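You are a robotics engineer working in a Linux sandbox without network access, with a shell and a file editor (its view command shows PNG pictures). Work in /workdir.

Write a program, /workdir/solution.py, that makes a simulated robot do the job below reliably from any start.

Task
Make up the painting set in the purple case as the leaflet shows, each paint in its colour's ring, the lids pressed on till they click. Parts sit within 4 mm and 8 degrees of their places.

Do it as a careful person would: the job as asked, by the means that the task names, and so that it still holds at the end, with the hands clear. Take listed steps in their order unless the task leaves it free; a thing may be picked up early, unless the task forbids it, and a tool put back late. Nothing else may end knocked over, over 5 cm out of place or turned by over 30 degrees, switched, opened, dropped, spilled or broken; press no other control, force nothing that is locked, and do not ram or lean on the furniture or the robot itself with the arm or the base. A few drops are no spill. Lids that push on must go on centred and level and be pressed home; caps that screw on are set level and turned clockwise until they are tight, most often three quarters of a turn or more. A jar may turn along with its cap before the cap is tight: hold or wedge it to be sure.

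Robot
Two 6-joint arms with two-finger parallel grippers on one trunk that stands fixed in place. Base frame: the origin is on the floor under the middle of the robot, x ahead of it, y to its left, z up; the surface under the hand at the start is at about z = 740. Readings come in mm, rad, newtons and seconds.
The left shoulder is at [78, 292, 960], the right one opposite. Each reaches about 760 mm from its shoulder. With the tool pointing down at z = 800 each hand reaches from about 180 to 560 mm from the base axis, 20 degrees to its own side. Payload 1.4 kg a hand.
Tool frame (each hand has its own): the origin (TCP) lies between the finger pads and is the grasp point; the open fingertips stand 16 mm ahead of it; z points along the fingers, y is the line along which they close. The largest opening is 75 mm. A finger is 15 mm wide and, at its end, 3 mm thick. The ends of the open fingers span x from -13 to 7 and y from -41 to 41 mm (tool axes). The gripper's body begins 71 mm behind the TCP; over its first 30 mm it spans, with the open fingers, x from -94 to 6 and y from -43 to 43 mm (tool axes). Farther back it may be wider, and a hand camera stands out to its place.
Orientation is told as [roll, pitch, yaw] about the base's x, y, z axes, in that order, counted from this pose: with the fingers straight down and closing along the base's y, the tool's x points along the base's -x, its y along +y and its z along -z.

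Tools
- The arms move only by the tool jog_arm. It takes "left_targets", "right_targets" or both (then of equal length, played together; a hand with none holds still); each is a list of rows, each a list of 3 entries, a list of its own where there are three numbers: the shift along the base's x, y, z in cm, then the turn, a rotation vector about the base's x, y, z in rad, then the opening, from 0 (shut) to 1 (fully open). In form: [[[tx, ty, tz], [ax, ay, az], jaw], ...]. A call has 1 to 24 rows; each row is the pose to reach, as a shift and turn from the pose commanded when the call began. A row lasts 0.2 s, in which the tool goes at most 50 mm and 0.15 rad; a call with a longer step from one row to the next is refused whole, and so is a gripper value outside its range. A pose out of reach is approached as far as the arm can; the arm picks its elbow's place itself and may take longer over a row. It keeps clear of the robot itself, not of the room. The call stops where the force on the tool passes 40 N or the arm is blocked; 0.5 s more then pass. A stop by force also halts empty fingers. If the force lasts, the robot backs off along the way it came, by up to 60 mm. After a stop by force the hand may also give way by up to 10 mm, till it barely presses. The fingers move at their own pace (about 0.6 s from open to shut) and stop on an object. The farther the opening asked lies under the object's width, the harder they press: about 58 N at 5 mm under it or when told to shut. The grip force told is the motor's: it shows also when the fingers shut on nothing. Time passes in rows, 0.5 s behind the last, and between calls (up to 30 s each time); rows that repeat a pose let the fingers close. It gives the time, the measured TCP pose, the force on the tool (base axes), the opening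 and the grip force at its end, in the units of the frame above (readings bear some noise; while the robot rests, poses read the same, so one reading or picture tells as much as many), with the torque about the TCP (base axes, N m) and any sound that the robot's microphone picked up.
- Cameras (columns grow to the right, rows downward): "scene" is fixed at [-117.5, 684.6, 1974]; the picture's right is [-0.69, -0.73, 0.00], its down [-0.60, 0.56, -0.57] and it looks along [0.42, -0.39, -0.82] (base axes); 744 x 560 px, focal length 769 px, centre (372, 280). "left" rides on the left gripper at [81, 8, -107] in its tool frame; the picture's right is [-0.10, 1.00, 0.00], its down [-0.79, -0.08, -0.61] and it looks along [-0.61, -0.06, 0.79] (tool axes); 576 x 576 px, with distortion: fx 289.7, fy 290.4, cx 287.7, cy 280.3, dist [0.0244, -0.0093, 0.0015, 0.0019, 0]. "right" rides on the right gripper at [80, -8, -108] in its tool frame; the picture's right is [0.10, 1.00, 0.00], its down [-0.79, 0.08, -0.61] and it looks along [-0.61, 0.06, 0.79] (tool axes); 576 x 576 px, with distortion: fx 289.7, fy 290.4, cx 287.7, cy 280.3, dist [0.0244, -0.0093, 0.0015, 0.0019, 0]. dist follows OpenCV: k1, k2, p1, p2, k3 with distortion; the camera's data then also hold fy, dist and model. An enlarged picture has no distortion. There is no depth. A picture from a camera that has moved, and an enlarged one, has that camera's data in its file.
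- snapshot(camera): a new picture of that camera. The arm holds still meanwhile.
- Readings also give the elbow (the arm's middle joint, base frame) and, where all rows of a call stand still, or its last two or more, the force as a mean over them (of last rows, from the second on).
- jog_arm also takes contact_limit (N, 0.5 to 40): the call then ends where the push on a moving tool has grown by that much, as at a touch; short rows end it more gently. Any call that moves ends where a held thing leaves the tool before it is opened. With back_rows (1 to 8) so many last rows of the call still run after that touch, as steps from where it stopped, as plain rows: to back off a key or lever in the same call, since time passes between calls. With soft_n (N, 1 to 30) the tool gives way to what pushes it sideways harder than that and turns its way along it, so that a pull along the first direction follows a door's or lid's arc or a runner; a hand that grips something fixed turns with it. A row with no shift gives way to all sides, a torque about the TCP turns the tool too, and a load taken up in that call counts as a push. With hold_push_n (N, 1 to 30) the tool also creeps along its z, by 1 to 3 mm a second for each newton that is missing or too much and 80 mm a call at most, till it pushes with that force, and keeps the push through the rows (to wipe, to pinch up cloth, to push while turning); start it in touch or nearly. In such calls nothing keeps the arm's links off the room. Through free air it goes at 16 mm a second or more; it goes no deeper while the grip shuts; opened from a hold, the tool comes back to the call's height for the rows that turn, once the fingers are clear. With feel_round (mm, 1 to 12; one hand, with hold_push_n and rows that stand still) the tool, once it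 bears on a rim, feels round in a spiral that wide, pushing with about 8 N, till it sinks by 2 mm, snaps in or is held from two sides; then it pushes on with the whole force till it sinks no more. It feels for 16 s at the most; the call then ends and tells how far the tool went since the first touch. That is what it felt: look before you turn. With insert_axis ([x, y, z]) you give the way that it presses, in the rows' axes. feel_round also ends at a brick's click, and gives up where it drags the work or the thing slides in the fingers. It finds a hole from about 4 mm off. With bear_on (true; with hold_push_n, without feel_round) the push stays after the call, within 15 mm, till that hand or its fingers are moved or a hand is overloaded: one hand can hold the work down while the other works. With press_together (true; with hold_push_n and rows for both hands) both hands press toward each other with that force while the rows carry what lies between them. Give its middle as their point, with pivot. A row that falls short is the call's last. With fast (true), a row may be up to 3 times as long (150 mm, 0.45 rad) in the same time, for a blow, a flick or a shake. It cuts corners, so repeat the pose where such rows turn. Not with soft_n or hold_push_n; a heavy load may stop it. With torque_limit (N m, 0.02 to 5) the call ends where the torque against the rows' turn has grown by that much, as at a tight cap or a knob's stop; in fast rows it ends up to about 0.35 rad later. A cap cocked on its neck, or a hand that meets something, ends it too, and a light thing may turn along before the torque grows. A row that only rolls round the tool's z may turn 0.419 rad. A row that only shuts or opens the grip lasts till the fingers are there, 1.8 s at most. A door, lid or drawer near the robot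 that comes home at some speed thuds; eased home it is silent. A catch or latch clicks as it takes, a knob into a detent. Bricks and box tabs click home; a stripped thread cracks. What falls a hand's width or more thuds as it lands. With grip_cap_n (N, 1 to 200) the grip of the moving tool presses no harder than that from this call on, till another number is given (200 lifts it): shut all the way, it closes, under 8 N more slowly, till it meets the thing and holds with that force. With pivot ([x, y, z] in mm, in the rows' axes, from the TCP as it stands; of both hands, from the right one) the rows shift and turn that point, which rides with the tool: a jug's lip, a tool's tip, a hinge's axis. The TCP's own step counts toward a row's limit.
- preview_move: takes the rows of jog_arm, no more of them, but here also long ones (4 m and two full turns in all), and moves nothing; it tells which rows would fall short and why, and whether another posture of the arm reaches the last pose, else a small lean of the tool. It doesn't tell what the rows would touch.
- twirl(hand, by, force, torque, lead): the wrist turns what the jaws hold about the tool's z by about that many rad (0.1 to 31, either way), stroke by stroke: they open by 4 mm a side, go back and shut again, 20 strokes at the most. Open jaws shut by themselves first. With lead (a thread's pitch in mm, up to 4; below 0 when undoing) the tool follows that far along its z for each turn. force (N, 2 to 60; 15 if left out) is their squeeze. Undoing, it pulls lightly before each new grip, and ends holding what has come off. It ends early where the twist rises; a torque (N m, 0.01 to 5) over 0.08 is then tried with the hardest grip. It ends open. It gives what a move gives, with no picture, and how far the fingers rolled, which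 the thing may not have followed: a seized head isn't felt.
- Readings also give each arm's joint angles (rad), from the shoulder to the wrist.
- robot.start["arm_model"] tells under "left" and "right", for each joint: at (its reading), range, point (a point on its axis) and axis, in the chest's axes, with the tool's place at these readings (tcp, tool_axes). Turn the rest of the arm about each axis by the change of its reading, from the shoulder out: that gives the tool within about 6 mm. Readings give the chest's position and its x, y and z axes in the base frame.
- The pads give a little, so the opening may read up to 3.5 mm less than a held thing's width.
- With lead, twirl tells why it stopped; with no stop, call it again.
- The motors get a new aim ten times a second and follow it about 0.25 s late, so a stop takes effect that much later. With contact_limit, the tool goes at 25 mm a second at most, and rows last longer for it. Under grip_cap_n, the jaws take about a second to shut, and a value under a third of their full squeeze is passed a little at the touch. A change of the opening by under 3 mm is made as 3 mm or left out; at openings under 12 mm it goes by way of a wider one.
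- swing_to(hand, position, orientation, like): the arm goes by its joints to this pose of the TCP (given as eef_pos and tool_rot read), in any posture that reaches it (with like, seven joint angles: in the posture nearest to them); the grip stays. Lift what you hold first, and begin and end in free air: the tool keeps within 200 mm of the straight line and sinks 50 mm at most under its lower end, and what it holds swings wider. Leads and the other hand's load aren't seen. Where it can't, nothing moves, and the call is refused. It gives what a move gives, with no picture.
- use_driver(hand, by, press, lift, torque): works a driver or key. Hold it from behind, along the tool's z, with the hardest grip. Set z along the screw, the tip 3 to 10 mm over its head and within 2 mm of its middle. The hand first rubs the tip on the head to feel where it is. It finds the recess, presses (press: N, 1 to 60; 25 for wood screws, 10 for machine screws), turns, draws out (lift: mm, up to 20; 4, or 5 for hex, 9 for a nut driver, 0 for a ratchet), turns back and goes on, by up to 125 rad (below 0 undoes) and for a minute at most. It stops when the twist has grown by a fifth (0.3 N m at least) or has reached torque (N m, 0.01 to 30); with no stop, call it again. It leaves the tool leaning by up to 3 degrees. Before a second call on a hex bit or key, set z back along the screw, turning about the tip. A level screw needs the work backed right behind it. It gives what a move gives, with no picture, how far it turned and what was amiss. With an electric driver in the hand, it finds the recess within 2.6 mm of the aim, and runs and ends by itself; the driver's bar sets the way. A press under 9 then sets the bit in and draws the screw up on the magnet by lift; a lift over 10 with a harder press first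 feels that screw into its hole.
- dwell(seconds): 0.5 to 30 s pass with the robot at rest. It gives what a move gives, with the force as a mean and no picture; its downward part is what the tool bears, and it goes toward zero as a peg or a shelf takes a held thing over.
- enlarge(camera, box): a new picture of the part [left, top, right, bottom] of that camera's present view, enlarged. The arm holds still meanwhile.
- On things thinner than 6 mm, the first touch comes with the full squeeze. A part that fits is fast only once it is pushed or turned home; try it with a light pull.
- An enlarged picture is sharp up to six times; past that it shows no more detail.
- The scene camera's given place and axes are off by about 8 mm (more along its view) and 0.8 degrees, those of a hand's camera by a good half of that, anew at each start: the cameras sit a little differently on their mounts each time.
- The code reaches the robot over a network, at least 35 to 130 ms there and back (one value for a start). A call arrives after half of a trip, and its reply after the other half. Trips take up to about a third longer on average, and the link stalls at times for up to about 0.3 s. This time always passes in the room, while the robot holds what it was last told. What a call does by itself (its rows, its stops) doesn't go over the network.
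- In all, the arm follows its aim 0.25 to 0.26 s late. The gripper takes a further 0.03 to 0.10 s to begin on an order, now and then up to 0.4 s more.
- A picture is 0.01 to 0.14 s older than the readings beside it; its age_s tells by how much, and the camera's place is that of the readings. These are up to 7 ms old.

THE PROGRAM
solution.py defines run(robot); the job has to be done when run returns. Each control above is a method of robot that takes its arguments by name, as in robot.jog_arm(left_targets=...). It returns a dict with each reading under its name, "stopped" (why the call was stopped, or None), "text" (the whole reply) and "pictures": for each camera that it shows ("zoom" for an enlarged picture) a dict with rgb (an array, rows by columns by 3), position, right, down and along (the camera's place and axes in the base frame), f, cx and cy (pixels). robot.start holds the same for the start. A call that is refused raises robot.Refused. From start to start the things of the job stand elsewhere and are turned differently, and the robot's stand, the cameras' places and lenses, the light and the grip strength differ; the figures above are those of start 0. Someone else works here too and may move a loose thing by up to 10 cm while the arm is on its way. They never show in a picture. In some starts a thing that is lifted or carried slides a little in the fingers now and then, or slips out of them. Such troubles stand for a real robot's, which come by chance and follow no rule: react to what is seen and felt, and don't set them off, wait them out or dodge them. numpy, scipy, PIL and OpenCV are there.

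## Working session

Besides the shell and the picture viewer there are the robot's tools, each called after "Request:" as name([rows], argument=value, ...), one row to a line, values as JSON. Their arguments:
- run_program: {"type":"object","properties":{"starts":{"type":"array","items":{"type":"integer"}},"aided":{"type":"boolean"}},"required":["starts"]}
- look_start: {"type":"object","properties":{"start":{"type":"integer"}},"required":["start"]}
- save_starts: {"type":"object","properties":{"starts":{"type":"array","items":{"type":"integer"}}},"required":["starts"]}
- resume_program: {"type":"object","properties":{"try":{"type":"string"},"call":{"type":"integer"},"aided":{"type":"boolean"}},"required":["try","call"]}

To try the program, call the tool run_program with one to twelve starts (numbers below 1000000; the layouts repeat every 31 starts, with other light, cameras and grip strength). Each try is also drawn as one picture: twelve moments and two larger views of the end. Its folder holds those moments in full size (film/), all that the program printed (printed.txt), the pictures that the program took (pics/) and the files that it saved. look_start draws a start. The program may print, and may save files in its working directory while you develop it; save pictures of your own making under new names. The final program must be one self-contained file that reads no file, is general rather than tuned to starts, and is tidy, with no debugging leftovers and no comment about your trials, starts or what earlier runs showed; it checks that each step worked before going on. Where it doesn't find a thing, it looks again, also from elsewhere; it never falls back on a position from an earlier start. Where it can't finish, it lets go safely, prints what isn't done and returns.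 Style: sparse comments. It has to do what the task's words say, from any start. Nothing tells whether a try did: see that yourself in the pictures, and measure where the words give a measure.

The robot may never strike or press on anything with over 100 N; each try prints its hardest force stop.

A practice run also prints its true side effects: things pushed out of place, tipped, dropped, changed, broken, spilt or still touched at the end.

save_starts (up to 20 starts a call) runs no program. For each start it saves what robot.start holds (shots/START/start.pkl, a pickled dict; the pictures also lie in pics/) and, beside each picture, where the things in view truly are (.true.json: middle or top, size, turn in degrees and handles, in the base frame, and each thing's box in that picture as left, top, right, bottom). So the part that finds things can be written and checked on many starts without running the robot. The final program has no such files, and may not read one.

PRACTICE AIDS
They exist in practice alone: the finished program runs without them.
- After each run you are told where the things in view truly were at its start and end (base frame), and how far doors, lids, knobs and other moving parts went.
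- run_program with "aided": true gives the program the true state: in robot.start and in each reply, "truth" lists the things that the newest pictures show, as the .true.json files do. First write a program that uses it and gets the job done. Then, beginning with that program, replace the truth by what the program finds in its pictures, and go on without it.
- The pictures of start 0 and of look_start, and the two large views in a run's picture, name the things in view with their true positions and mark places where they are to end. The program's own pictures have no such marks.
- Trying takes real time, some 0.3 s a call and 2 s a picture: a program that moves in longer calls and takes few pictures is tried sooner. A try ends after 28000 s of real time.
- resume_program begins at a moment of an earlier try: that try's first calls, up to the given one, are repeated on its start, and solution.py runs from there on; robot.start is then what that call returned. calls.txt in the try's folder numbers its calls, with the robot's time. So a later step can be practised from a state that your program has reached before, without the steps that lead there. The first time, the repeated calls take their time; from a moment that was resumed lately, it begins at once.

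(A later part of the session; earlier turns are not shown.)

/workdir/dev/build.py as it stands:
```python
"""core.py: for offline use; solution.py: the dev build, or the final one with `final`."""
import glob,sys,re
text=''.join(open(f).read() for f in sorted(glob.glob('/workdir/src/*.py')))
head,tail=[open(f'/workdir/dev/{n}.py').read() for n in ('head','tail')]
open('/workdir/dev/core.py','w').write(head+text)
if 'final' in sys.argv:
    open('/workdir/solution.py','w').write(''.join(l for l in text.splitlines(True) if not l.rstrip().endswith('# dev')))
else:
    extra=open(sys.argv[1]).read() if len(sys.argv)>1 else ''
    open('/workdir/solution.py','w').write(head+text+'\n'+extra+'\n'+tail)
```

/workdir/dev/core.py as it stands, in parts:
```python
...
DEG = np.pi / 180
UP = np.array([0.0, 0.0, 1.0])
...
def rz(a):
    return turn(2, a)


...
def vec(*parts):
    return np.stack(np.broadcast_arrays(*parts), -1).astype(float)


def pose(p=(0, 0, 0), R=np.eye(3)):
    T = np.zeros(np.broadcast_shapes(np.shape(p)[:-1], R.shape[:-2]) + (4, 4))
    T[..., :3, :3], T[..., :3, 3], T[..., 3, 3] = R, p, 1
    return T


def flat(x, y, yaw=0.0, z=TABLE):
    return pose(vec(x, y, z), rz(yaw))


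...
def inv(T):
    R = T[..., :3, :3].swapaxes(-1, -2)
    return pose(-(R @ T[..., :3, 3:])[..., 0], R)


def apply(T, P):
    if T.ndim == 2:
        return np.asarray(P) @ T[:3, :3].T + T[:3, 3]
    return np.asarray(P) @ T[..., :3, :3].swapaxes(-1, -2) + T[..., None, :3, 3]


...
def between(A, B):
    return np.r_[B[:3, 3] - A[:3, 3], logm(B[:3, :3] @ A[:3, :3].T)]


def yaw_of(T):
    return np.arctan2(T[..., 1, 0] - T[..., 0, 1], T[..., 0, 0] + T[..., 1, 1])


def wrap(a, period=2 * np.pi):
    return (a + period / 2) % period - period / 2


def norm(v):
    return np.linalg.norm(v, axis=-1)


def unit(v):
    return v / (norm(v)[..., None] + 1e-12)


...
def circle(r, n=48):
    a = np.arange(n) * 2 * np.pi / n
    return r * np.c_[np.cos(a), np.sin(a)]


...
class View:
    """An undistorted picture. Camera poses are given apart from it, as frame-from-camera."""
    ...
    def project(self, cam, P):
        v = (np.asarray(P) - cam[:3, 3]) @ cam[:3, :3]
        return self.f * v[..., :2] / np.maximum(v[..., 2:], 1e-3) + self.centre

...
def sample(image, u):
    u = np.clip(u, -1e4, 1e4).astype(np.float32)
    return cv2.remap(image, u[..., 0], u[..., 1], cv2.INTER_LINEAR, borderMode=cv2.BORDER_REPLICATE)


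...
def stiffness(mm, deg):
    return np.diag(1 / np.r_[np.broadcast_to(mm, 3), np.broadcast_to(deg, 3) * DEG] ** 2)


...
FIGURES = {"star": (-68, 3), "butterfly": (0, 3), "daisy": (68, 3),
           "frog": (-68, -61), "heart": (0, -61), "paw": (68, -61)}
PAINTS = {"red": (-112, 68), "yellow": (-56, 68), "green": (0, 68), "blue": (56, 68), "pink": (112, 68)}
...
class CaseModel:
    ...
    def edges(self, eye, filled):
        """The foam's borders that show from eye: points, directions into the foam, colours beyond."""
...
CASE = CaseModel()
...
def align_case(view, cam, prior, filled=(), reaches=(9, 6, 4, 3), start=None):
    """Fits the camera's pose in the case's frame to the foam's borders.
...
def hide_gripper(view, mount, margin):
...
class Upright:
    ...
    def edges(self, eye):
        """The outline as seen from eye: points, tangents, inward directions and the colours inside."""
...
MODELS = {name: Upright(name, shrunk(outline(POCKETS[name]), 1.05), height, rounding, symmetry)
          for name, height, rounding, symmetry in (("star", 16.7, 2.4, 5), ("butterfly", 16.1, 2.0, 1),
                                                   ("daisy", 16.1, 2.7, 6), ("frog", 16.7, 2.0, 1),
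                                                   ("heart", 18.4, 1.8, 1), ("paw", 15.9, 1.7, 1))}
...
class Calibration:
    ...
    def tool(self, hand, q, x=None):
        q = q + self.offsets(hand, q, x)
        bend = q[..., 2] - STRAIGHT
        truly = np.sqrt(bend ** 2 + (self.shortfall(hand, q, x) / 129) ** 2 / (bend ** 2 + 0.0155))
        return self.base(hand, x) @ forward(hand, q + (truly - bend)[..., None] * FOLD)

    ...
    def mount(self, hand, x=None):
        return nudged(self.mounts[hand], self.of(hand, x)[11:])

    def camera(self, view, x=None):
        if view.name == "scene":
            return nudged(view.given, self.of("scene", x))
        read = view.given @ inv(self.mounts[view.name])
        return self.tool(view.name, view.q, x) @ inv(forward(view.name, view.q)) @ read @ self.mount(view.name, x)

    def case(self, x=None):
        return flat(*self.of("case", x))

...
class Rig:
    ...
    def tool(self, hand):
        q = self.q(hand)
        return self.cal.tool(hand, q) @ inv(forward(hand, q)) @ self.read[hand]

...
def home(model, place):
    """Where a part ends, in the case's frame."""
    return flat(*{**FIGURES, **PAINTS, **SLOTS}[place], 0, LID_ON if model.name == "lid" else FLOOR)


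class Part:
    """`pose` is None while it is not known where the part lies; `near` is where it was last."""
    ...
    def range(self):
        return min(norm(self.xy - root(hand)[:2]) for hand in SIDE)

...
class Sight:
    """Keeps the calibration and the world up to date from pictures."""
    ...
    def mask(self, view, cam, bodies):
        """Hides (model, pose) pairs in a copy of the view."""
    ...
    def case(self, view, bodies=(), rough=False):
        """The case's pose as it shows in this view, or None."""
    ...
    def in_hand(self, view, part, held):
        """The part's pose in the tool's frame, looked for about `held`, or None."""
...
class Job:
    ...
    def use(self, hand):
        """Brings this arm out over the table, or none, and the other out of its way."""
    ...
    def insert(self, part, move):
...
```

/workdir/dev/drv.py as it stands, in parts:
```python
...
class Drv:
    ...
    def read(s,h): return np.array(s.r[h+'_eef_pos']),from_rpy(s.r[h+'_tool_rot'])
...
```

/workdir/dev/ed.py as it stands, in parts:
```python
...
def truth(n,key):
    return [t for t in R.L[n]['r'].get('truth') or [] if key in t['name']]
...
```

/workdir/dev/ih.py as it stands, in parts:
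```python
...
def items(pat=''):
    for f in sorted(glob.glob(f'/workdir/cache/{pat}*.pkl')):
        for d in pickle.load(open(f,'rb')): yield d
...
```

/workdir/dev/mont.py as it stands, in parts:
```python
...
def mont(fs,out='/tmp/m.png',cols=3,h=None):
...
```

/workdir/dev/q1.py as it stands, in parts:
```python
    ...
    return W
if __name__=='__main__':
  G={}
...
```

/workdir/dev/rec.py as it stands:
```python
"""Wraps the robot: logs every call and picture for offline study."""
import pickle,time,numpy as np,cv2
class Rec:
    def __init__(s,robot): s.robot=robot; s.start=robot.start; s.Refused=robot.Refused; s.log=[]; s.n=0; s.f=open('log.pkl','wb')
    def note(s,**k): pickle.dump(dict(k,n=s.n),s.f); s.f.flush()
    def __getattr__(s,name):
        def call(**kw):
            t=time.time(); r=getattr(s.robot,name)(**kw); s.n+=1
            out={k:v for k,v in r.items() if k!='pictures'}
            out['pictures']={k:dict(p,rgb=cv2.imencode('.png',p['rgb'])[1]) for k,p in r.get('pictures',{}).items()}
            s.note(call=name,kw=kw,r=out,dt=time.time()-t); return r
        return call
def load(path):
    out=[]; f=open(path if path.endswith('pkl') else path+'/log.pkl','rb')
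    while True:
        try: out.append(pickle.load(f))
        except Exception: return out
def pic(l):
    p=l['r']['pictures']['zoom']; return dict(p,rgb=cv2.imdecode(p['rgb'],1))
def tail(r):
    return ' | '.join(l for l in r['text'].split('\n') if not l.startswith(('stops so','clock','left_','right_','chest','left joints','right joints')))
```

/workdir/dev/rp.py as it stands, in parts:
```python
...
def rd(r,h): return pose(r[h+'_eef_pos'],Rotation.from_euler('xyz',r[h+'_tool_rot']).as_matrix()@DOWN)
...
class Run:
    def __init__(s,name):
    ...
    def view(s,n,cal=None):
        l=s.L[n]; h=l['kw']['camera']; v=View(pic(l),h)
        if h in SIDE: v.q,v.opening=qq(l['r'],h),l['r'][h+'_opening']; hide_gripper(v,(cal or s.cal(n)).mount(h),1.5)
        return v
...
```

```bash
cd /workdir && cat > dev/pb.py <<'E'
"""pb.py PREFIX..: at each poise, the seen minus the true place of the held part in the case's frame"""
import sys,re; sys.path.insert(0,'/workdir/dev')
from rp import *
rows=[]
for p in sys.argv[1:]:
 for d in sorted(glob.glob('/workdir/runs/'+p+'*')):
  R=Run(d.split('/')[-1]+'') if False else None
  R=Run.__new__(Run); Run.__init__(R,d.split('/')[-1]) if len(glob.glob(d+'*'))==1 else None
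  if not hasattr(R,'L'): continue
  last={}; at={}
  for n in sorted(R.L):
    for t in R.L[n]['r'].get('truth') or []: last[t['name']]=dict(t,n=n)
    at[n]=dict(last)
  N=open(d+'/notes.txt').read()
  for m in re.finditer(r'\[(\d+)\] in hand .*\n\[(\d+)\] case (\w+) (\d+) ([\d.]+)',N):
    n,h=int(m[1]),m[3]; f=[f for f in R.fits if f['n']==n]
    if not f or int(m[2])!=n+1: continue
    f=f[0]; name=f['name']
    if name in('lid','brush'): continue
    cal=R.cal(n); v=R.view(n+1,cal); cam=cal.camera(v)
    v=Sight.mask(None,v,cam,[(MODELS[name],f['pose'])])
    T=at[n+1]; c=[t for k,t in T.items() if 'case' in k][0]; C=flat(*c['centre'][:2],c['yaw']*DEG)
    bodies=[]; filled=[]
    for k,t in T.items():
        for q in list(FIGURES)+list(PAINTS):
            if q in k and 'lid' not in k and q!=name and norm(np.array(t['centre'][:2])-(C@home(MODELS[q],q))[:2,3])<6: filled.append(q); bodies.append((MODELS[q],cal.case()@home(MODELS[q],q)))
    v=Sight.mask(None,v,cam,bodies)
    eye=align_case(v,inv(cal.case())@cam,stiffness(10,3),filled)[0]
    eye,_,good,share=align_case(v,inv(cal.case())@cam,stiffness(1.5,.3),filled,(4,3),eye)
    t=[t for k,t in T.items() if name in k and 'lid' not in k]
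    if not t or t[0]['n']<n-1: continue
    t=t[0]; M=MODELS[name]; mid=(M.rim.max(0)+M.rim.min(0))/2
    S=C@eye@inv(f['cam'])@f['pose']; k=round(wrap(t['yaw']*DEG-yaw_of(S))/(2*np.pi/M.symmetry)) if M.symmetry else 0
    seen=apply(S@pose(R=rz(k*2*np.pi/max(M.symmetry,1))),[*mid,M.height/2]); tool=rd(R.L[n]['r'],h); a=unit(np.cross(tool[:3,1],UP)); b=np.cross(UP,a)
    e=seen-t['centre']; rows.append((name,np.arccos(-tool[2,2])/DEG,e@a,e@b,e[2],d.split('/')[-1],n))
pickle.dump(rows,open('/tmp/pb.pkl','wb'))
for name in list(FIGURES)+['pot']:
    r=[x for x in rows if x[0]==name or name=='pot' and x[0] in PAINTS]
    for lo,hi in((0,20),(20,33),(33,45),(45,70)):
        e=np.array([x[2:5] for x in r if lo<=x[1]<hi])
        if len(e): print(name,'tilt',lo,hi,len(e),'seen-true ahead,side,up',np.median(e,0),'sd',e.std(0))
E
time python3 dev/pb.py 024
```

```text
star tilt 0 20 6 seen-true ahead,side,up [ 0.2 -0.1 -1.2] sd [0.4 0.3 1. ]
star tilt 20 33 7 seen-true ahead,side,up [-0.8  0.1 -0.1] sd [1.  0.4 0.4]
star tilt 33 45 15 seen-true ahead,side,up [-3.6  0.1  0.8] sd [1.9 0.5 0.6]
star tilt 45 70 9 seen-true ahead,side,up [-3.7  0.2 -0.2] sd [4.4 0.9 0.4]
butterfly tilt 0 20 3 seen-true ahead,side,up [-0.3  0.2 -0.5] sd [0.4 0.1 0.2]
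butterfly tilt 20 33 5 seen-true ahead,side,up [-0.5 -0.  -1. ] sd [0.3 0.2 0.4]
butterfly tilt 33 45 8 seen-true ahead,side,up [-2.6 -0.1  0. ] sd [1.2 0.4 0.6]
butterfly tilt 45 70 4 seen-true ahead,side,up [-3.1 -0.1 -0.7] sd [0.8 0.3 0.3]
daisy tilt 0 20 3 seen-true ahead,side,up [-0.2  0.1 -0.9] sd [0.5 0.4 0.4]
daisy tilt 20 33 3 seen-true ahead,side,up [-1.3  0.3 -0.6] sd [0.8 0.2 0.4]
daisy tilt 33 45 3 seen-true ahead,side,up [-0.5  0.6 -0.7] sd [0.6 0.1 0.2]
daisy tilt 45 70 3 seen-true ahead,side,up [-0.7  0.  -0.8] sd [0.6 0.2 0.1]
frog tilt 0 20 8 seen-true ahead,side,up [ 0.1 -0.5 -1.2] sd [0.5 0.3 0.2]
frog tilt 20 33 1 seen-true ahead,side,up [-1.4 -0.6 -0.6] sd [0. 0. 0.]
frog tilt 33 45 3 seen-true ahead,side,up [-5.  -0.3  1.7] sd [2.6 0.3 0.9]
frog tilt 45 70 2 seen-true ahead,side,up [-1.3  0.7 -1. ] sd [0.4 0.4 0.3]
heart tilt 0 20 11 seen-true ahead,side,up [-0.1  0.2  0.6] sd [0.5 0.3 0.4]
heart tilt 20 33 2 seen-true ahead,side,up [-0.7 -0.   0.1] sd [0.3 0.6 0. ]
heart tilt 33 45 4 seen-true ahead,side,up [-0.2 -0.   0.4] sd [0.1 0.3 0.3]
paw tilt 0 20 5 seen-true ahead,side,up [ 0.6 -0.6 -2.1] sd [0.7 0.5 0.3]
paw tilt 20 33 2 seen-true ahead,side,up [ 0.  -0.3 -2. ] sd [0.2 0.3 1.1]
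paw tilt 33 45 3 seen-true ahead,side,up [ 0.3 -0.5 -1.3] sd [0.7 0.4 0.5]
paw tilt 45 70 3 seen-true ahead,side,up [ 0.2 -0.5 -1.1] sd [2.6 0.4 0.7]
pot tilt 0 20 9 seen-true ahead,side,up [ 0.3  0.1 -0.3] sd [0.3 0.5 0.5]
pot tilt 20 33 9 seen-true ahead,side,up [ 1.  -0.2 -0.7] sd [0.6 0.5 0.6]
pot tilt 33 45 29 seen-true ahead,side,up [ 0.7  0.1 -0.4] sd [0.8 0.6 0.5]
pot tilt 45 70 13 seen-true ahead,side,up [ 0.4  0.1 -0.3] sd [1.2 0.7 0.6]
real	0m5.126s
user	0m4.647s
sys	0m0.549s
```

```bash
cd /workdir && python3 - <<'E'
s=open('dev/pb.py').read()
s=s.replace("rows.append((name,np.arccos(-tool[2,2])/DEG,e@a,e@b,e[2],d.split('/')[-1],n))",
"rows.append((name,np.arccos(-tool[2,2])/DEG,e@a,e@b,e[2],d.split('/')[-1],n,dict(pic=R.L[n],f=f,mount=cal.mount(h),h=h,a=a)))")
open('dev/pb.py','w').write(s)
E
python3 dev/pb.py 024 022_start3 022_start4 022_start8 022_start9 022_start2 022_start12 025_start4 > /dev/null; cat > /tmp/c.py <<'E'
import sys; sys.path.insert(0,'/workdir/dev')
from rp import *
rows=[x for x in pickle.load(open('/tmp/pb.pkl','rb')) if x[0] in FIGURES]
def view(x):
    D=x[7]; v=View(pic(D['pic']),D['h']); v.opening=D['pic']['r'][D['h']+'_opening']; hide_gripper(v,D['mount'],1.5); return v
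if __name__=='__main__':
  ims=[]
  for name in FIGURES:
    r=[x for x in rows if x[0]==name and x[1]>30]; r=[r[i] for i in np.linspace(0,len(r)-1,3).astype(int)]
    for x in r:
        v=view(x); f=x[7]['f']; cam=f['cam']; T=pose(-x[2]*x[7]['a']*np.array([1,1,0]))@f['pose']; M=MODELS[name]
        d=unit(f['pose'][:3,3]+[0,0,8]-cam[:3,3]); T=pose(-x[2]*d/norm(d[:2]))@f['pose']
        c=v.project(cam,T[:3,3]+[0,0,8]); s=v.f/((T[:3,3]-cam[:3,3])@cam[:3,2])*64/440
        im=sample(v.rgb,c+s*vec(*np.meshgrid(np.arange(440)-220,np.arange(260)-130)))
        eye=inv(T)@cam
        for u in v.project(eye,M.edges(eye[:3,3])[0]): cv2.circle(im,tuple((((u-c)/s+[220,130])*16).round().astype(int)),12,(255,0,0),-1,cv2.LINE_AA,4)
        cv2.putText(im,f'{name} t{x[1]:.0f} e{x[2]:.1f}',(3,14),0,.5,(255,255,0)); ims.append(im)
  mont(ims,cols=3,h=None)
E
python3 /tmp/c.py
```

```text
(no output)
```

View /tmp/m.png

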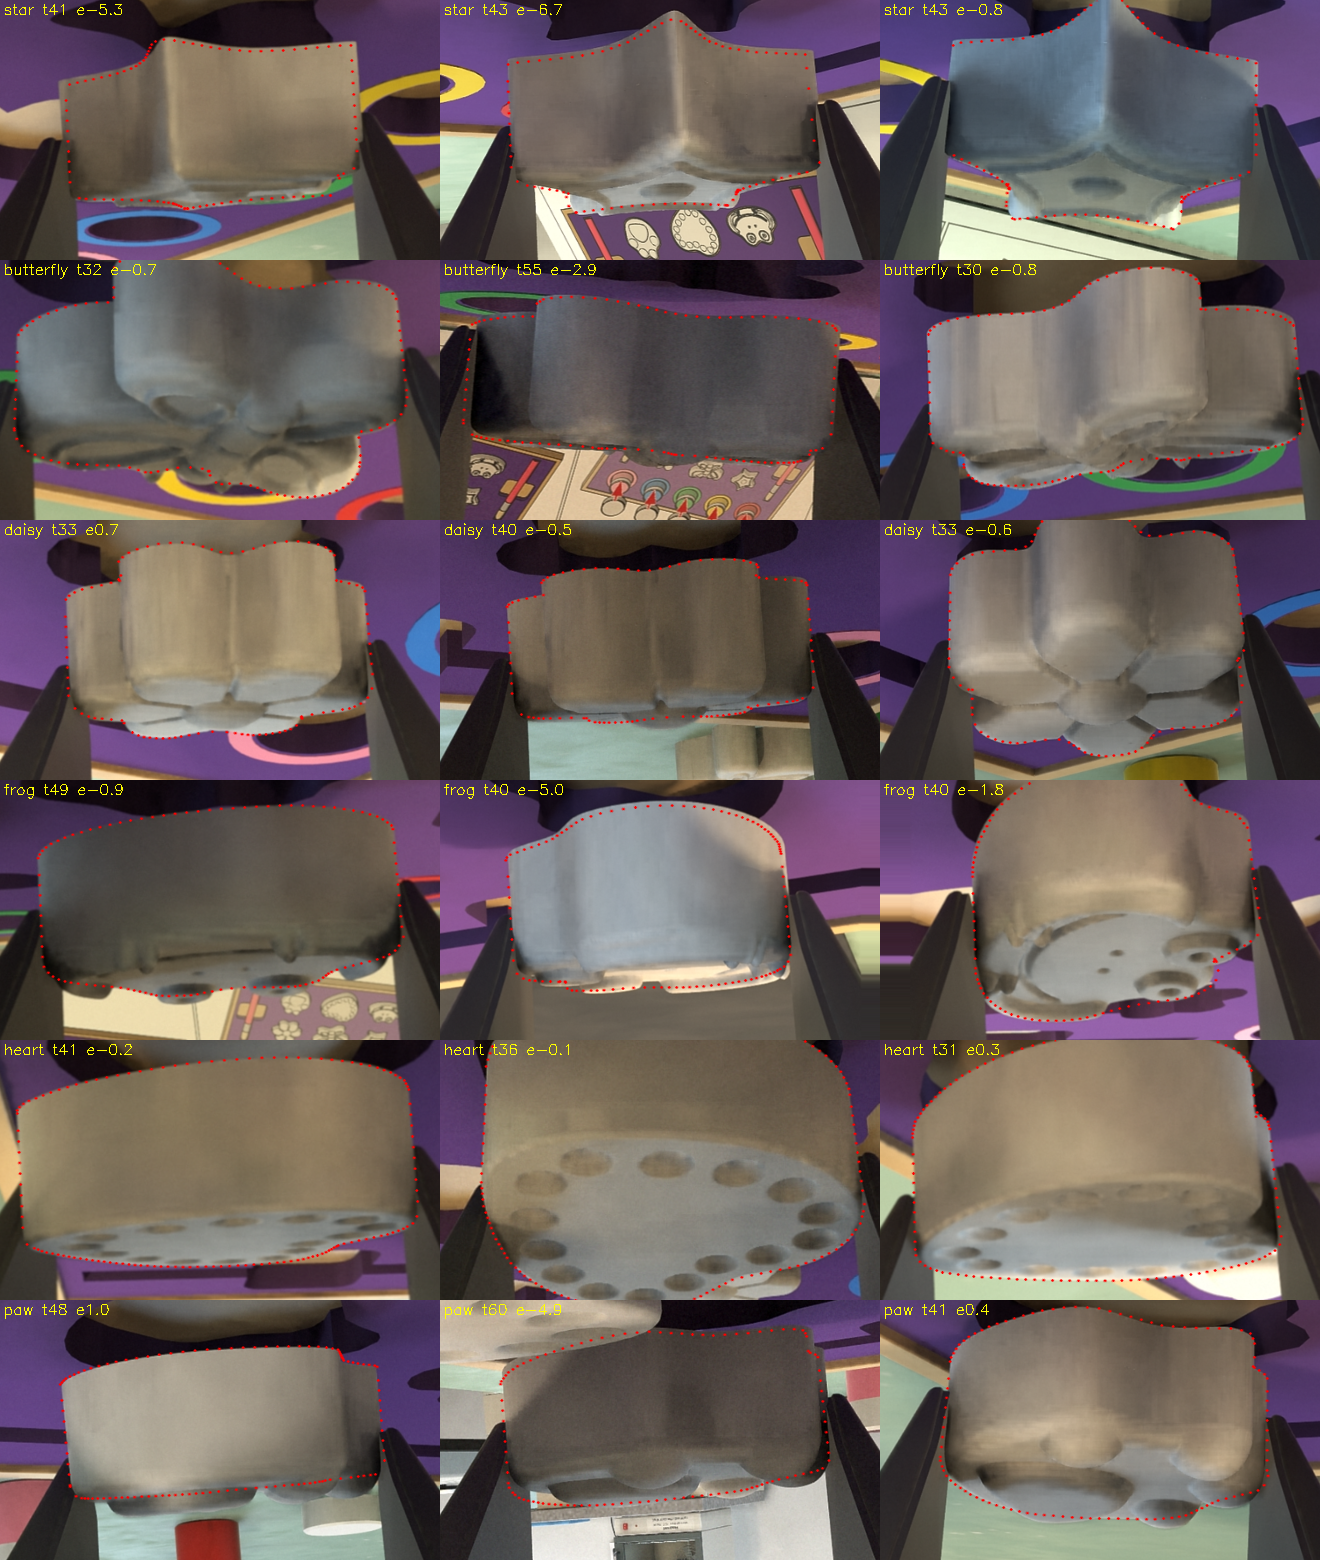

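```bash
cd /workdir && cat > /tmp/d.py <<'E'
import sys; sys.path.insert(0,'/workdir/dev')
from rp import *
rows=pickle.load(open('/tmp/pb.pkl','rb'))
for x in rows:
    if abs(x[2])>2.2: print(x[0],round(x[1]),np.array(x[2:5]),x[5],x[6],x[7]['h'])
ims=[]
for run,n in (('024_start23',110),('024_start10',224),('024_start5',96),('024_start0',74)):
    R=Run(run); x=min([x for x in rows if x[5]==run],key=lambda x:abs(x[6]-n)); n=x[6]
    cal=R.cal(n); v=R.view(n+1,cal); cam=cal.camera(v); f=x[7]['f']; v=Sight.mask(None,v,cam,[(MODELS[x[0]],f['pose'])])
    e0=inv(cal.case())@cam; eye,H,good,share=align_case(v,e0,stiffness(10,3)); print(run,n,x[2],'free-pred',between(e0,eye)*[1,1,1,57,57,57],good,share,'sd',np.sqrt(np.diag(np.linalg.inv(H)))*[1,1,1,57,57,57], 'ahead in case',x[7]['a']@cal.case()[:3,:3])
    im=cv2.resize(v.rgb,None,fx=1,fy=1); s=1
    for u in v.project(eye,CASE.edges(eye[:3,3],())[0]):
        if abs(u).max()<2000: cv2.circle(im,tuple((u*16).round().astype(int)),10,(255,255,0),-1,cv2.LINE_AA,4)
    ims.append(im)
mont(ims,cols=2,h=None)
E
python3 /tmp/d.py
```

```text
star 41 [-5.3  0.7  1.7] 024_start0 74 left
star 41 [-6.4  1.   2. ] 024_start0 78 left
star 56 [-5.5  2.1  0. ] 024_start0 82 left
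star 55 [-2.5  0.3 -0.2] 024_start10 85 left
star 56 [-10.7  -0.3   0.5] 024_start10 89 left
star 56 [-14.   -1.   -0.3] 024_start10 92 left
star 41 [-2.4 -0.1  0.7] 024_start10 224 left
star 41 [-3.8 -0.2  0.6] 024_start10 228 left
star 42 [-6.6 -0.1  1.6] 024_start10 232 left
star 44 [-7.   0.1  0.8] 024_start10 236 left
star 43 [-6.7  0.1  1.2] 024_start10 240 left
star 44 [-3.5 -0.4  0.6] 024_start10 244 left
star 38 [-4.4  0.3  1.4] 024_start17 71 left
star 54 [-3.7  0.3  0.3] 024_start23 110 left
star 54 [-3.9  0.4  0.3] 024_start23 114 left
star 39 [-3.1  0.4  0.9] 024_start23 118 left
star 39 [-3.6 -0.5  1.1] 024_start23 122 left
paw 60 [-4.9 -0.9  0. ] 024_start23 168 left
frog 40 [-6.4 -0.6  1.8] 024_start4 153 left
frog 40 [-5.  -0.3  1.7] 024_start4 157 left
red 41 [ 2.4 -0.3 -0.8] 024_start4 207 left
red 41 [ 2.3 -0.4 -1.2] 024_start4 211 left
red 57 [ 4.3 -0.5 -1.6] 024_start4 215 left
butterfly 38 [-2.3 -0.2  0.2] 024_start5 96 right
butterfly 38 [-3.  -0.5 -0. ] 024_start5 100 right
butterfly 55 [-3.3  0.4 -1. ] 024_start5 104 right
butterfly 55 [-3.7 -0.3 -0.2] 024_start5 107 right
butterfly 55 [-2.9 -0.5 -0.6] 024_start5 111 right
butterfly 41 [-3.1  0.1  0. ] 024_start5 115 right
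butterfly 42 [-3.7 -0.9  0.3] 024_start5 119 right
butterfly 42 [-3.5 -0.2  0.4] 024_start5 122 right
024_start23 110 -3.6513750762408845 free-pred [-1.3  0.6  0.8  0.   0.2 -0. ] 280 0.5797101449275363 sd [0.1 0.2 0.1 0.  0.1 0.1] ahead in case [1. 0. 0.]
024_start10 224 -2.430184923719961 free-pred [ 0.2 -0.4  0.   0.   0.2  0.1] 258 0.8012422360248447 sd [0.2 0.1 0.2 0.1 0.1 0.1] ahead in case [-0.7  0.7  0. ]
024_start5 96 -2.2864169731853314 free-pred [ 1.4  0.5  0.2  0.1  0.1 -0.2] 397 0.8135245901639344 sd [0.1 0.1 0.1 0.1 0.  0. ] ahead in case [-0.3  0.9  0. ]
024_start0 74 -5.2720269147677445 free-pred [-1.5 -0.7  0.1  0.1  0.1  0.2] 467 0.7928692699490663 sd [0.1 0.1 0.1 0.1 0.  0. ] ahead in case [0.7 0.7 0. ]
```

View /tmp/m.png

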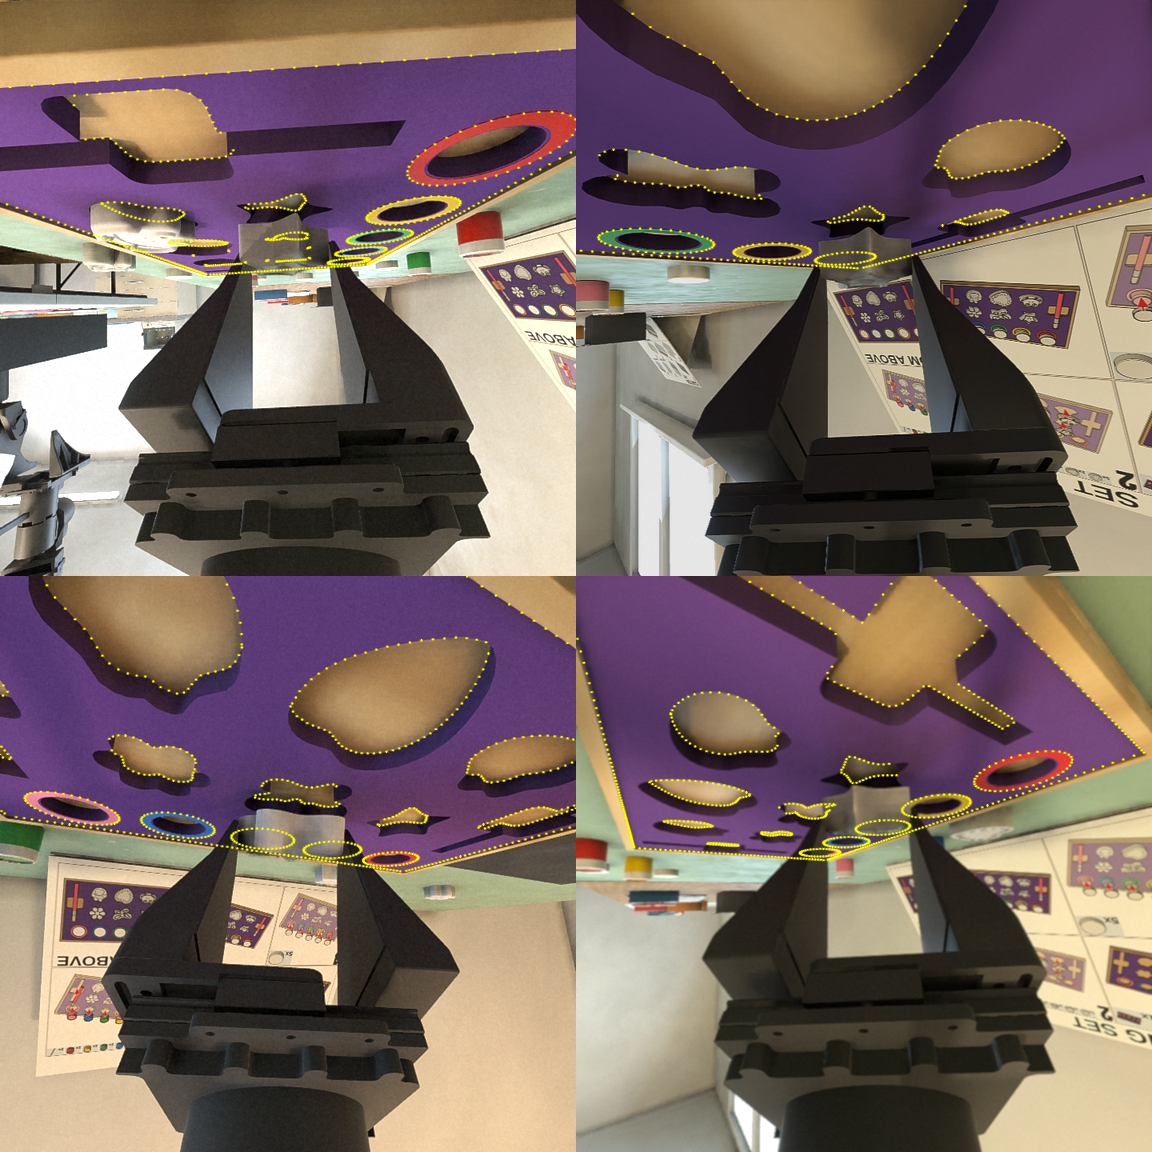

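```bash
cd /workdir && cat > /tmp/e.py <<'E'
import sys; sys.path.insert(0,'/workdir/dev')
from rp import *
rows=pickle.load(open('/tmp/pb.pkl','rb'))
for run,name in (('024_start10','star'),('024_start23','star'),('024_start0','star'),('024_start4','frog'),('024_start5','butterfly')):
  R=Run(run)
  for x in [x for x in rows if x[5]==run and x[0]==name]:
    n=x[6]; f=x[7]['f']; T={t['name'].split()[-1]:t for t in R.L[n+1]['r'].get('truth') or []}; T0={t['name'].split()[-1]:t for t in R.L[n]['r'].get('truth') or []}
    t=T.get(name) or T0.get(name); c=[v for k,v in T.items() if 'case' in v['name']]
    d=norm(f['pose'][:3,3]+f['pose'][:3,2]*8-f['cam'][:3,3])
    print(run,n,np.array(x[2:5]),'range',round(d,1),'true',t['centre'],t['yaw'],t['tilt'],'fit',f['pose'][:3,3]+8*f['pose'][:3,2],round(yaw_of(f['pose'])/DEG),round(np.arccos(f['pose'][2,2])/DEG),'case',c and (c[0]['centre'][:2],c[0]['yaw']),f['case'][:2,3],round(yaw_of(f['case'])/DEG,1), 'f',round(pic(x[7]['pic'])['f']))
E
python3 /tmp/e.py
```

```text
024_start10 72 [-2.1  0.3  0.4] range 136.4 true [622.0, 112.0, 773.0] -173.0 8 fit [627.  107.7 773.3] -30 8 case ([557.0, 108.0], -174.0) [560.5 102.1] -174.5 f 1181
024_start10 82 [-0.6  0.2 -0.6] range 133.9 true [629.0, 108.0, 776.0] -166.0 6 fit [633.2 103.9 774.7] -23 6 case ([559.0, 107.0], -175.0) [562.5 101.3] -174.6 f 1142
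024_start10 85 [-2.5  0.3 -0.2] range 133.6 true [627.0, 107.0, 774.0] -173.0 8 fit [631.  104.6 773.3] -30 7 case ([559.0, 107.0], -175.0) [563.3 100.5] -174.7 f 1196
024_start10 89 [-10.7  -0.3   0.5] range 126.0 true [627.0, 105.0, 772.0] -173.0 7 fit [627.6 108.9 771.6] -29 7 case ([559.0, 107.0], -175.0) [563.6  99.4] -174.4 f 1195
024_start10 92 [-14.   -1.   -0.3] range 121.6 true [630.0, 97.0, 772.0] -174.0 7 fit [629.2 104.8 770.9] -30 6 case ([559.0, 107.0], -175.0) [563.9  98.3] -174.1 f 1138
024_start10 224 [-2.4 -0.1  0.7] range 137.9 true [631.0, 106.0, 774.0] -173.0 6 fit [633.  104.9 773.7] 43 8 case ([559.0, 107.0], -175.0) [563.1 102.5] -174.5 f 1138
024_start10 228 [-3.8 -0.2  0.6] range 136.4 true [630.0, 107.0, 774.0] -174.0 7 fit [630.7 106.8 773.8] 43 8 case ([559.0, 107.0], -175.0) [563.2 102.3] -174.6 f 1143
024_start10 232 [-6.6 -0.1  1.6] range 133.3 true [630.0, 105.0, 775.0] -176.0 7 fit [629.2 106.7 775.9] 39 5 case ([559.0, 107.0], -175.0) [562.9 102.1] -174.6 f 1132
024_start10 236 [-7.   0.1  0.8] range 133.5 true [633.0, 104.0, 773.0] -174.0 9 fit [631.9 105.9 773.2] 41 9 case ([559.0, 107.0], -175.0) [563.3 102.1] -174.7 f 1108
024_start10 240 [-6.7  0.1  1.2] range 133.4 true [632.0, 103.0, 773.0] -174.0 8 fit [631.3 104.8 773.6] 41 6 case ([559.0, 107.0], -175.0) [563.3 102. ] -174.7 f 1110
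024_start10 244 [-3.5 -0.4  0.6] range 136.6 true [634.0, 104.0, 774.0] -173.0 9 fit [635.  103.5 773.8] 40 11 case ([559.0, 107.0], -175.0) [563.5 102.2] -174.7 f 1109
024_start10 373 [-1.4  0.1  0.2] range 133.0 true [626.0, 108.0, 772.0] -175.0 8 fit [630.  107.6 771.9] 42 8 case ([558.0, 107.0], -175.0) [563.8 103.3] -174.4 f 1126
024_start10 377 [-1.4  1.  -0.3] range 132.9 true [627.0, 108.0, 777.0] -175.0 8 fit [630.2 107.1 776.4] 42 8 case ([559.0, 107.0], -175.0) [563.5 102.9] -174.4 f 1129
024_start23 110 [-3.7  0.3  0.3] range 136.6 true [518.0, -11.0, 774.0] 126.0 7 fit [509.6   6.1 773.6] -18 8 case ([518.0, -75.0], -90.0) [508.1 -62. ] -89.8 f 1191
024_start23 114 [-3.9  0.4  0.3] range 136.2 true [518.0, -12.0, 774.0] 126.0 7 fit [508.3   4.  773.5] -18 8 case ([518.0, -75.0], -90.0) [507.6 -62.9] -89.7 f 1184
024_start23 118 [-3.1  0.4  0.9] range 136.1 true [517.0, -10.0, 774.0] 127.0 9 fit [507.7   5.7 774.6] -19 9 case ([518.0, -75.0], -90.0) [507.2 -63.4] -89.7 f 1184
024_start23 122 [-3.6 -0.5  1.1] range 136.5 true [518.0, -10.0, 775.0] 127.0 8 fit [508.1   5.9 775.7] -18 8 case ([518.0, -75.0], -90.0) [507.1 -63.3] -89.9 f 1189
024_start23 126 [-0.8 -0.7 -0.2] range 140.1 true [518.0, -12.0, 773.0] 127.0 7 fit [507.6   0.4 772.2] -18 7 case ([518.0, -75.0], -90.0) [507.3 -63.7] -89.9 f 1192
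024_start23 130 [-1.1 -1.2 -1. ] range 140.2 true [518.0, -10.0, 775.0] 127.0 8 fit [507.2   2.8 773.9] -18 8 case ([518.0, -75.0], -90.0) [507.1 -64.2] -89.8 f 1222
024_start23 213 [-2.1 -0.6  0.7] range 132.5 true [519.0, -6.0, 774.0] 125.0 8 fit [508.2   8.6 774.6] -17 8 case ([518.0, -76.0], -90.0) [507.6 -61.3] -89.6 f 1277
024_start0 74 [-5.3  0.7  1.7] range 141.4 true [525.0, 142.0, 774.0] -93.0 9 fit [512.4 143.  775.5] -17 8 case ([519.0, 75.0], -90.0) [510.9  73.4] -90.2 f 1252
024_start0 78 [-6.4  1.   2. ] range 140.5 true [525.0, 140.0, 773.0] -94.0 9 fit [512.2 142.2 774.7] -18 8 case ([519.0, 75.0], -90.0) [511.1  72.4] -90.3 f 1252
024_start0 82 [-5.5  2.1  0. ] range 141.3 true [527.0, 136.0, 774.0] -94.0 8 fit [515.5 138.  773.8] -19 6 case ([519.0, 75.0], -90.0) [511.1  71.8] -90.4 f 1252
024_start0 158 [-0.8  0.1 -0.5] range 144.5 true [529.0, 141.0, 776.0] -18.0 8 fit [520.3 137.  774.9] 53 8 case ([524.0, 72.0], -90.0) [516.3  69.9] -90.5 f 1183
024_start4 153 [-6.4 -0.6  1.8] range 135.9 true [474.0, 154.0, 770.0] -89.0 9 fit [463.6 145.  772. ] -92 8 case ([531.0, 74.0], -92.0) [523.3  72. ] -92.1 f 1229
024_start4 157 [-5.  -0.3  1.7] range 137.4 true [475.0, 150.0, 774.0] -89.0 7 fit [465.4 142.5 775.4] -92 7 case ([531.0, 74.0], -92.0) [523.2  71.3] -92.2 f 1258
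024_start5 96 [-2.3 -0.2  0.2] range 143.3 true [523.0, 24.0, 776.0] -91.0 12 fit [519.9  19.2 775.6] -91 9 case ([519.0, 25.0], -90.0) [517.1  20.9] -89.9 f 1007
024_start5 100 [-3.  -0.5 -0. ] range 143.0 true [520.0, 25.0, 775.0] -90.0 11 fit [516.6  19.7 774.7] -91 9 case ([522.0, 27.0], -90.0) [516.9  21.9] -89.8 f 1017
024_start5 104 [-3.3  0.4 -1. ] range 142.3 true [524.0, 28.0, 775.0] -89.0 5 fit [519.8  22.5 773.8] -90 7 case ([525.0, 29.0], -90.0) [519.2  24.1] -89.9 f 1010
024_start5 107 [-3.7 -0.3 -0.2] range 142.3 true [528.0, 31.0, 774.0] -89.0 5 fit [524.   24.6 774.4] -90 8 case ([525.0, 29.0], -90.0) [521.7  25. ] -89.7 f 1003
024_start5 111 [-2.9 -0.5 -0.6] range 142.5 true [528.0, 30.0, 774.0] -88.0 4 fit [524.4  23.9 773.4] -90 5 case ([525.0, 29.0], -90.0) [522.5  25.5] -89.7 f 1002
024_start5 115 [-3.1  0.1  0. ] range 142.2 true [526.0, 29.0, 775.0] -88.0 11 fit [522.2  23.5 774.6] -90 9 case ([525.0, 29.0], -90.0) [522.5  25.7] -89.7 f 1000
024_start5 119 [-3.7 -0.9  0.3] range 141.7 true [526.0, 31.0, 775.0] -88.0 10 fit [521.9  24.6 775. ] -90 9 case ([529.0, 31.0], -90.0) [522.7  25.9] -89.7 f 996
024_start5 122 [-3.5 -0.2  0.4] range 141.8 true [529.0, 32.0, 773.0] -87.0 10 fit [525.7  26.  773.6] -89 8 case ([529.0, 31.0], -90.0) [526.   27.8] -89.4 f 990
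024_start5 233 [-0.5 -0.  -0.8] range 152.9 true [535.0, 31.0, 774.0] -89.0 9 fit [533.   26.3 772.5] -89 8 case ([537.0, 32.0], -89.0) [534.4  28. ] -89.4 f 1037
```

```bash
cd /workdir && cat > /tmp/f.py <<'E'
import sys; sys.path.insert(0,'/tmp')
from c import *
print({tuple(t['size']) for s in range(31) for t in truth(s) if 'star' in t['name']})
ims=[]
r=[x for x in rows if x[0]=='star']
for x in r: print(x[5],x[6],round(x[1]),np.array(x[2:5]),end=' | ')
for run,n in (('024_start10',224),('024_start10',240),('024_start10',89),('024_start23',110)):
    x=[x for x in rows if x[5]==run and x[6]==n][0]; name='star'
    v=view(x); f=x[7]['f']; cam=f['cam']; M=MODELS[name]
    d=unit(f['pose'][:3,3]+[0,0,8]-cam[:3,3]); T=pose(-x[2]*d/norm(d[:2]))@f['pose']
    c=v.project(cam,T[:3,3]+[0,0,8]); s=v.f/((T[:3,3]-cam[:3,3])@cam[:3,2])*56/760
    im=sample(v.rgb,c+s*vec(*np.meshgrid(np.arange(760)-380,np.arange(460)-230)))
    for S,col in((T,(255,0,0)),(f['pose'],(0,255,0))):
      eye=inv(S)@cam
      for u in v.project(eye,M.edges(eye[:3,3])[0]): cv2.circle(im,tuple((((u-c)/s+[380,230])*16).round().astype(int)),20,col,-1,cv2.LINE_AA,4)
    cv2.putText(im,f'{n} t{x[1]:.0f} e{x[2]:.1f}',(3,14),0,.5,(255,255,0)); ims.append(im)
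mont(ims,cols=2,h=None)
E
python3 /tmp/f.py
```

```text
{(43.0, 41.0, 18.0)}
024_start0 74 41 [-5.3  0.7  1.7] | 024_start0 78 41 [-6.4  1.   2. ] | 024_start0 82 56 [-5.5  2.1  0. ] | 024_start0 158 24 [-0.8  0.1 -0.5] | 024_start10 72 40 [-2.1  0.3  0.4] | 024_start10 82 53 [-0.6  0.2 -0.6] | 024_start10 85 55 [-2.5  0.3 -0.2] | 024_start10 89 56 [-10.7  -0.3   0.5] | 024_start10 92 56 [-14.   -1.   -0.3] | 024_start10 224 41 [-2.4 -0.1  0.7] | 024_start10 228 41 [-3.8 -0.2  0.6] | 024_start10 232 42 [-6.6 -0.1  1.6] | 024_start10 236 44 [-7.   0.1  0.8] | 024_start10 240 43 [-6.7  0.1  1.2] | 024_start10 244 44 [-3.5 -0.4  0.6] | 024_start10 373 32 [-1.4  0.1  0.2] | 024_start10 377 32 [-1.4  1.  -0.3] | 024_start13 74 7 [ 0.2 -0.2 -0.7] | 024_start16 113 8 [ 0.1  0.4 -1. ] | 024_start16 117 8 [-0.1 -0.1 -1.4] | 024_start16 121 8 [ 0.6  0.  -1.5] | 024_start17 71 38 [-4.4  0.3  1.4] | 024_start19 142 26 [ 0.3  0.5 -0.6] | 024_start19 170 26 [ 0.4 -0.3  0.3] | 024_start19 230 26 [ 0.7 -0.2 -0.1] | 024_start23 110 54 [-3.7  0.3  0.3] | 024_start23 114 54 [-3.9  0.4  0.3] | 024_start23 118 39 [-3.1  0.4  0.9] | 024_start23 122 39 [-3.6 -0.5  1.1] | 024_start23 126 54 [-0.8 -0.7 -0.2] | 024_start23 130 55 [-1.1 -1.2 -1. ] | 024_start23 213 39 [-2.1 -0.6  0.7] | 024_start26 135 2 [ 1.1 -0.6 -3.1] | 024_start28 134 8 [ 0.1 -0.2  0.3] | 024_start4 79 26 [-1.8 -0.2  0.7] | 024_start5 176 41 [-1.9 -0.4 -0.3] | 024_start7 76 43 [-0.8  0.9  0.1] | 022_start3 76 21 [-0.5 -0.2 -0.3] | 022_start4 96 26 [-2.1 -0.2  1. ] | 022_start8 234 5 [ 0.2  0.4 -1.6] | 022_start9 111 9 [ 0.6 -0.9 -0.6] | 022_start2 93 8 [ 0.5 -1.  -0.8] | 022_start2 97 9 [ 1.  -0.6 -1.4] | 022_start2 101 8 [ 1.4 -0.2 -1.9] | 022_start2 105 7 [ 1.3 -0.9 -1.1] | 022_start2 109 8 [ 0.7 -0.9 -0.3] | 022_start2 113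 7 [ 1.2 -0.8 -1.4] | 022_start2 138 9 [ 1.1 -0.  -0.5] | 022_start2 142 9 [ 0.8 -0.4 -0.7] | 022_start2 146 8 [ 1.3 -0.8 -0.9] | 022_start2 150 8 [ 0.1 -0.5 -0.8] | 022_start12 86 8 [-0.1  0.  -1. ] | 
```

View /tmp/m.png

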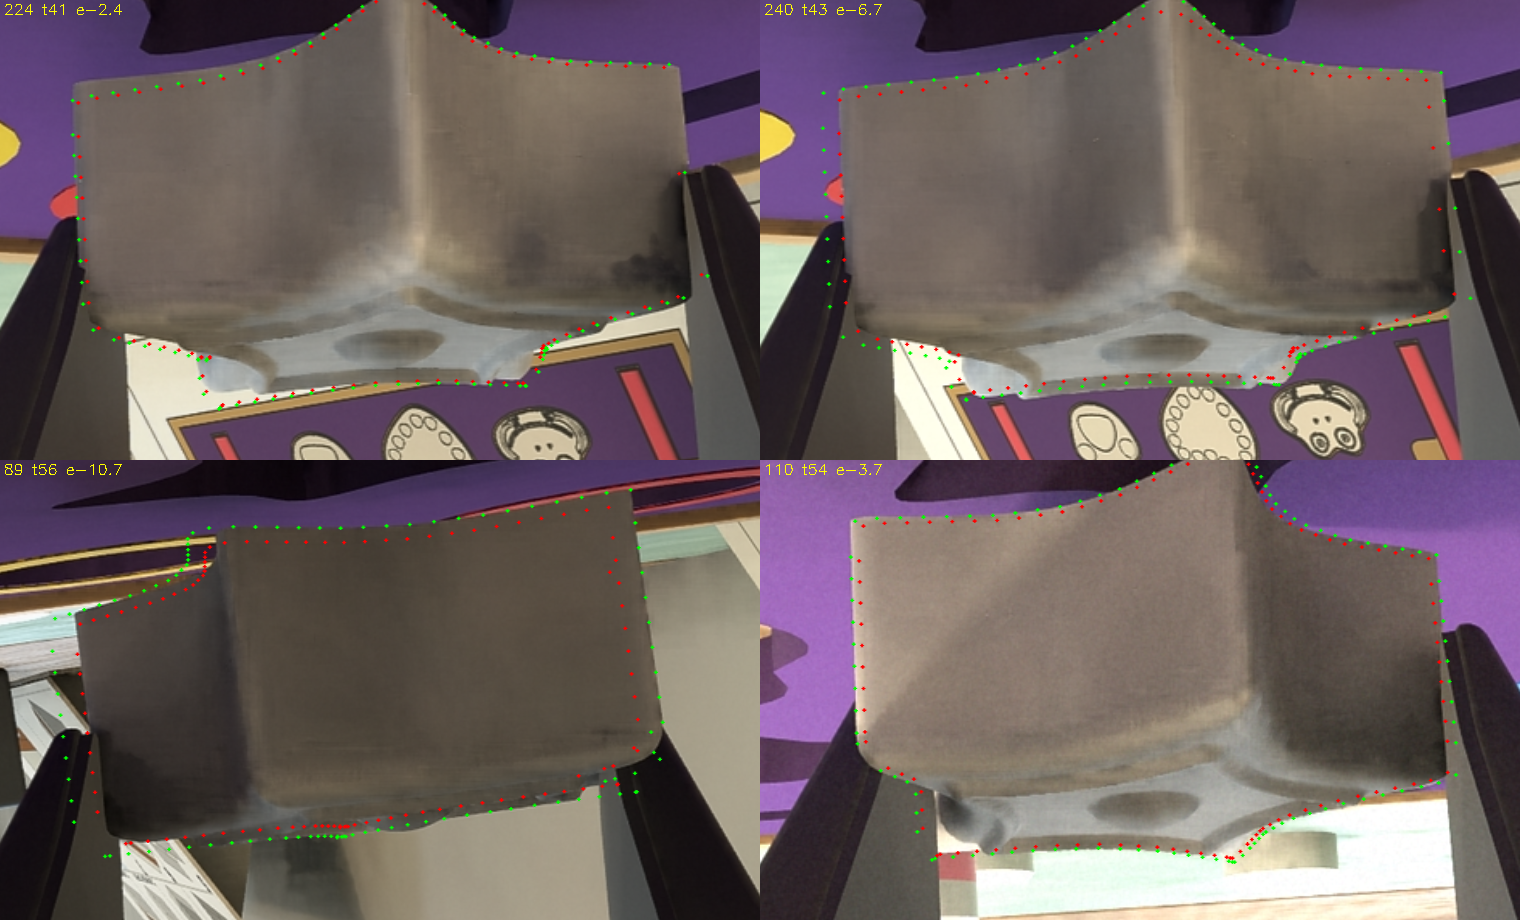

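```bash
cd /workdir && cp -r src dev/src_025 && cat > /tmp/g.py <<'E'
import sys,time; sys.path.insert(0,'/tmp')
from c import *
import core
core.note=lambda *a:None; core.show=lambda *a,**k:None
class FakeCal:
    def __init__(s,x): s.x=x
    def camera(s,v): return s.x[7]['f']['cam']
    def mount(s,h): return s.x[7]['mount']
def ev(x,start):
    S=Sight.__new__(Sight); S.cal=FakeCal(x); S.before=lambda v,*a:v
    f=x[7]['f']; cam=f['cam']; tool=cam@inv(x[7]['mount']); a=x[7]['a']; b=np.cross(UP,a)
    d=unit(f['pose'][:3,3]+[0,0,8]-cam[:3,3])
    g=pose((-x[2]*min(1/norm(d[:2]),1.3)*(x[1]>25)+start)*d)@f['pose']; p=Part(MODELS[x[0]])
    h=S.in_hand(view(x),p,inv(tool)@g)
    if h is None: return np.full(3,np.nan)
    e=apply(tool@h,UP*8)-apply(f['pose'],UP*8)
    return np.array(x[2:5])+[e@a,e@b,e[2]]
def report(step=1):
  seen={}; use=[]
  for x in rows:
    k=(x[5],x[0],round(x[1]/8)); seen[k]=seen.get(k,0)+1
    if seen[k]<=2 and x[1]>20: use.append(x)
  from multiprocessing import Pool
  with Pool(2) as P: E=np.array(P.starmap(ev,[(x,s) for x in use for s in (-2,2)])).reshape(len(use),2,3)
  for name in FIGURES:
    for lo,hi in((20,36),(36,70)):
        i=[k for k,x in enumerate(use) if x[0]==name and lo<=x[1]<hi]
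        if i: e=E[i].reshape(-1,3); print(name.ljust(10),lo,len(i),'mean',np.nanmean(e,0),'sd',np.nanstd(e,0),'ahead',E[i][:,:,0].mean(1))
  print('rms',np.sqrt(np.nanmean(E**2,(0,1))).round(2).tolist(),'nan',np.isnan(E[...,0]).sum())
if __name__=='__main__': report()
E
python3 dev/build.py && time python3 /tmp/g.py
```

```text
star       20 8 mean [-0.8  0.1  0. ] sd [0.9 0.4 0.6] ahead [-0.5 -1.4 -1.4  0.4  0.4 -1.8 -0.4 -2. ]
star       36 16 mean [-2.7  0.3  0.4] sd [1.8 0.6 0.7] ahead [-3.8 -6.6 -2.7 -2.1 -0.7 -2.7 -0.6 -3.8 -3.2 -3.4 -3.9 -4.4 -1.6 -2.2 -1.8 -0.3]
butterfly  20 9 mean [-0.5  0.1 -0.8] sd [0.4 0.4 0.3] ahead [-0.9 -0.2 -0.5 -0.1 -0.7 -0.7 -0.7 -0.8  0. ]
butterfly  36 10 mean [-1.6  0.1 -0.8] sd [1.4 0.4 0.6] ahead [-1.4 -0.6 -1.6 -3.3 -4.1 -2.7 -1.3 -0.1 -0.7 -0.7]
daisy      20 13 mean [-0.7  0.1 -0.6] sd [0.6 0.4 0.3] ahead [ 0.6 -1.3 -0.6  0.1 -1.8 -0.5 -0.6 -0.7 -0.6 -1.5 -0.  -1.  -0.9]
daisy      36 5 mean [-0.8  0.1 -0.6] sd [0.7 0.3 0.4] ahead [-1.1 -1.3 -0.5  0.2 -1.4]
frog       20 4 mean [-0.6 -0.1 -0.5] sd [1.3 0.3 0.6] ahead [ 1.1 -1.3 -0.8 -1.4]
frog       36 6 mean [-1.5  0.5 -0.1] sd [0.6 0.4 0.8] ahead [-0.9 -1.6 -1.7 -1.  -1.8 -1.7]
heart      20 6 mean [-0.5  0.1  0.5] sd [0.5 0.4 0.6] ahead [-0.5 -0.1 -1.  -1.  -0.9  0.3]
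heart      36 5 mean [-0.2 -0.2  0.4] sd [0.5 0.3 0.3] ahead [-0.2 -0.2 -0.3  0.5 -1.1]
paw        20 4 mean [ 0.4 -0.4 -2. ] sd [0.5 0.2 0.8] ahead [ 0.3  0.9 -0.2  0.5]
paw        36 6 mean [-0.1  0.  -1.2] sd [0.8 0.6 0.5] ahead [ 0.7  0.1 -0.3 -1.8  0.3  0.4]
rms [1.75, 0.48, 0.91] nan 0
real	0m40.594s
user	1m19.061s
sys	0m0.703s
```

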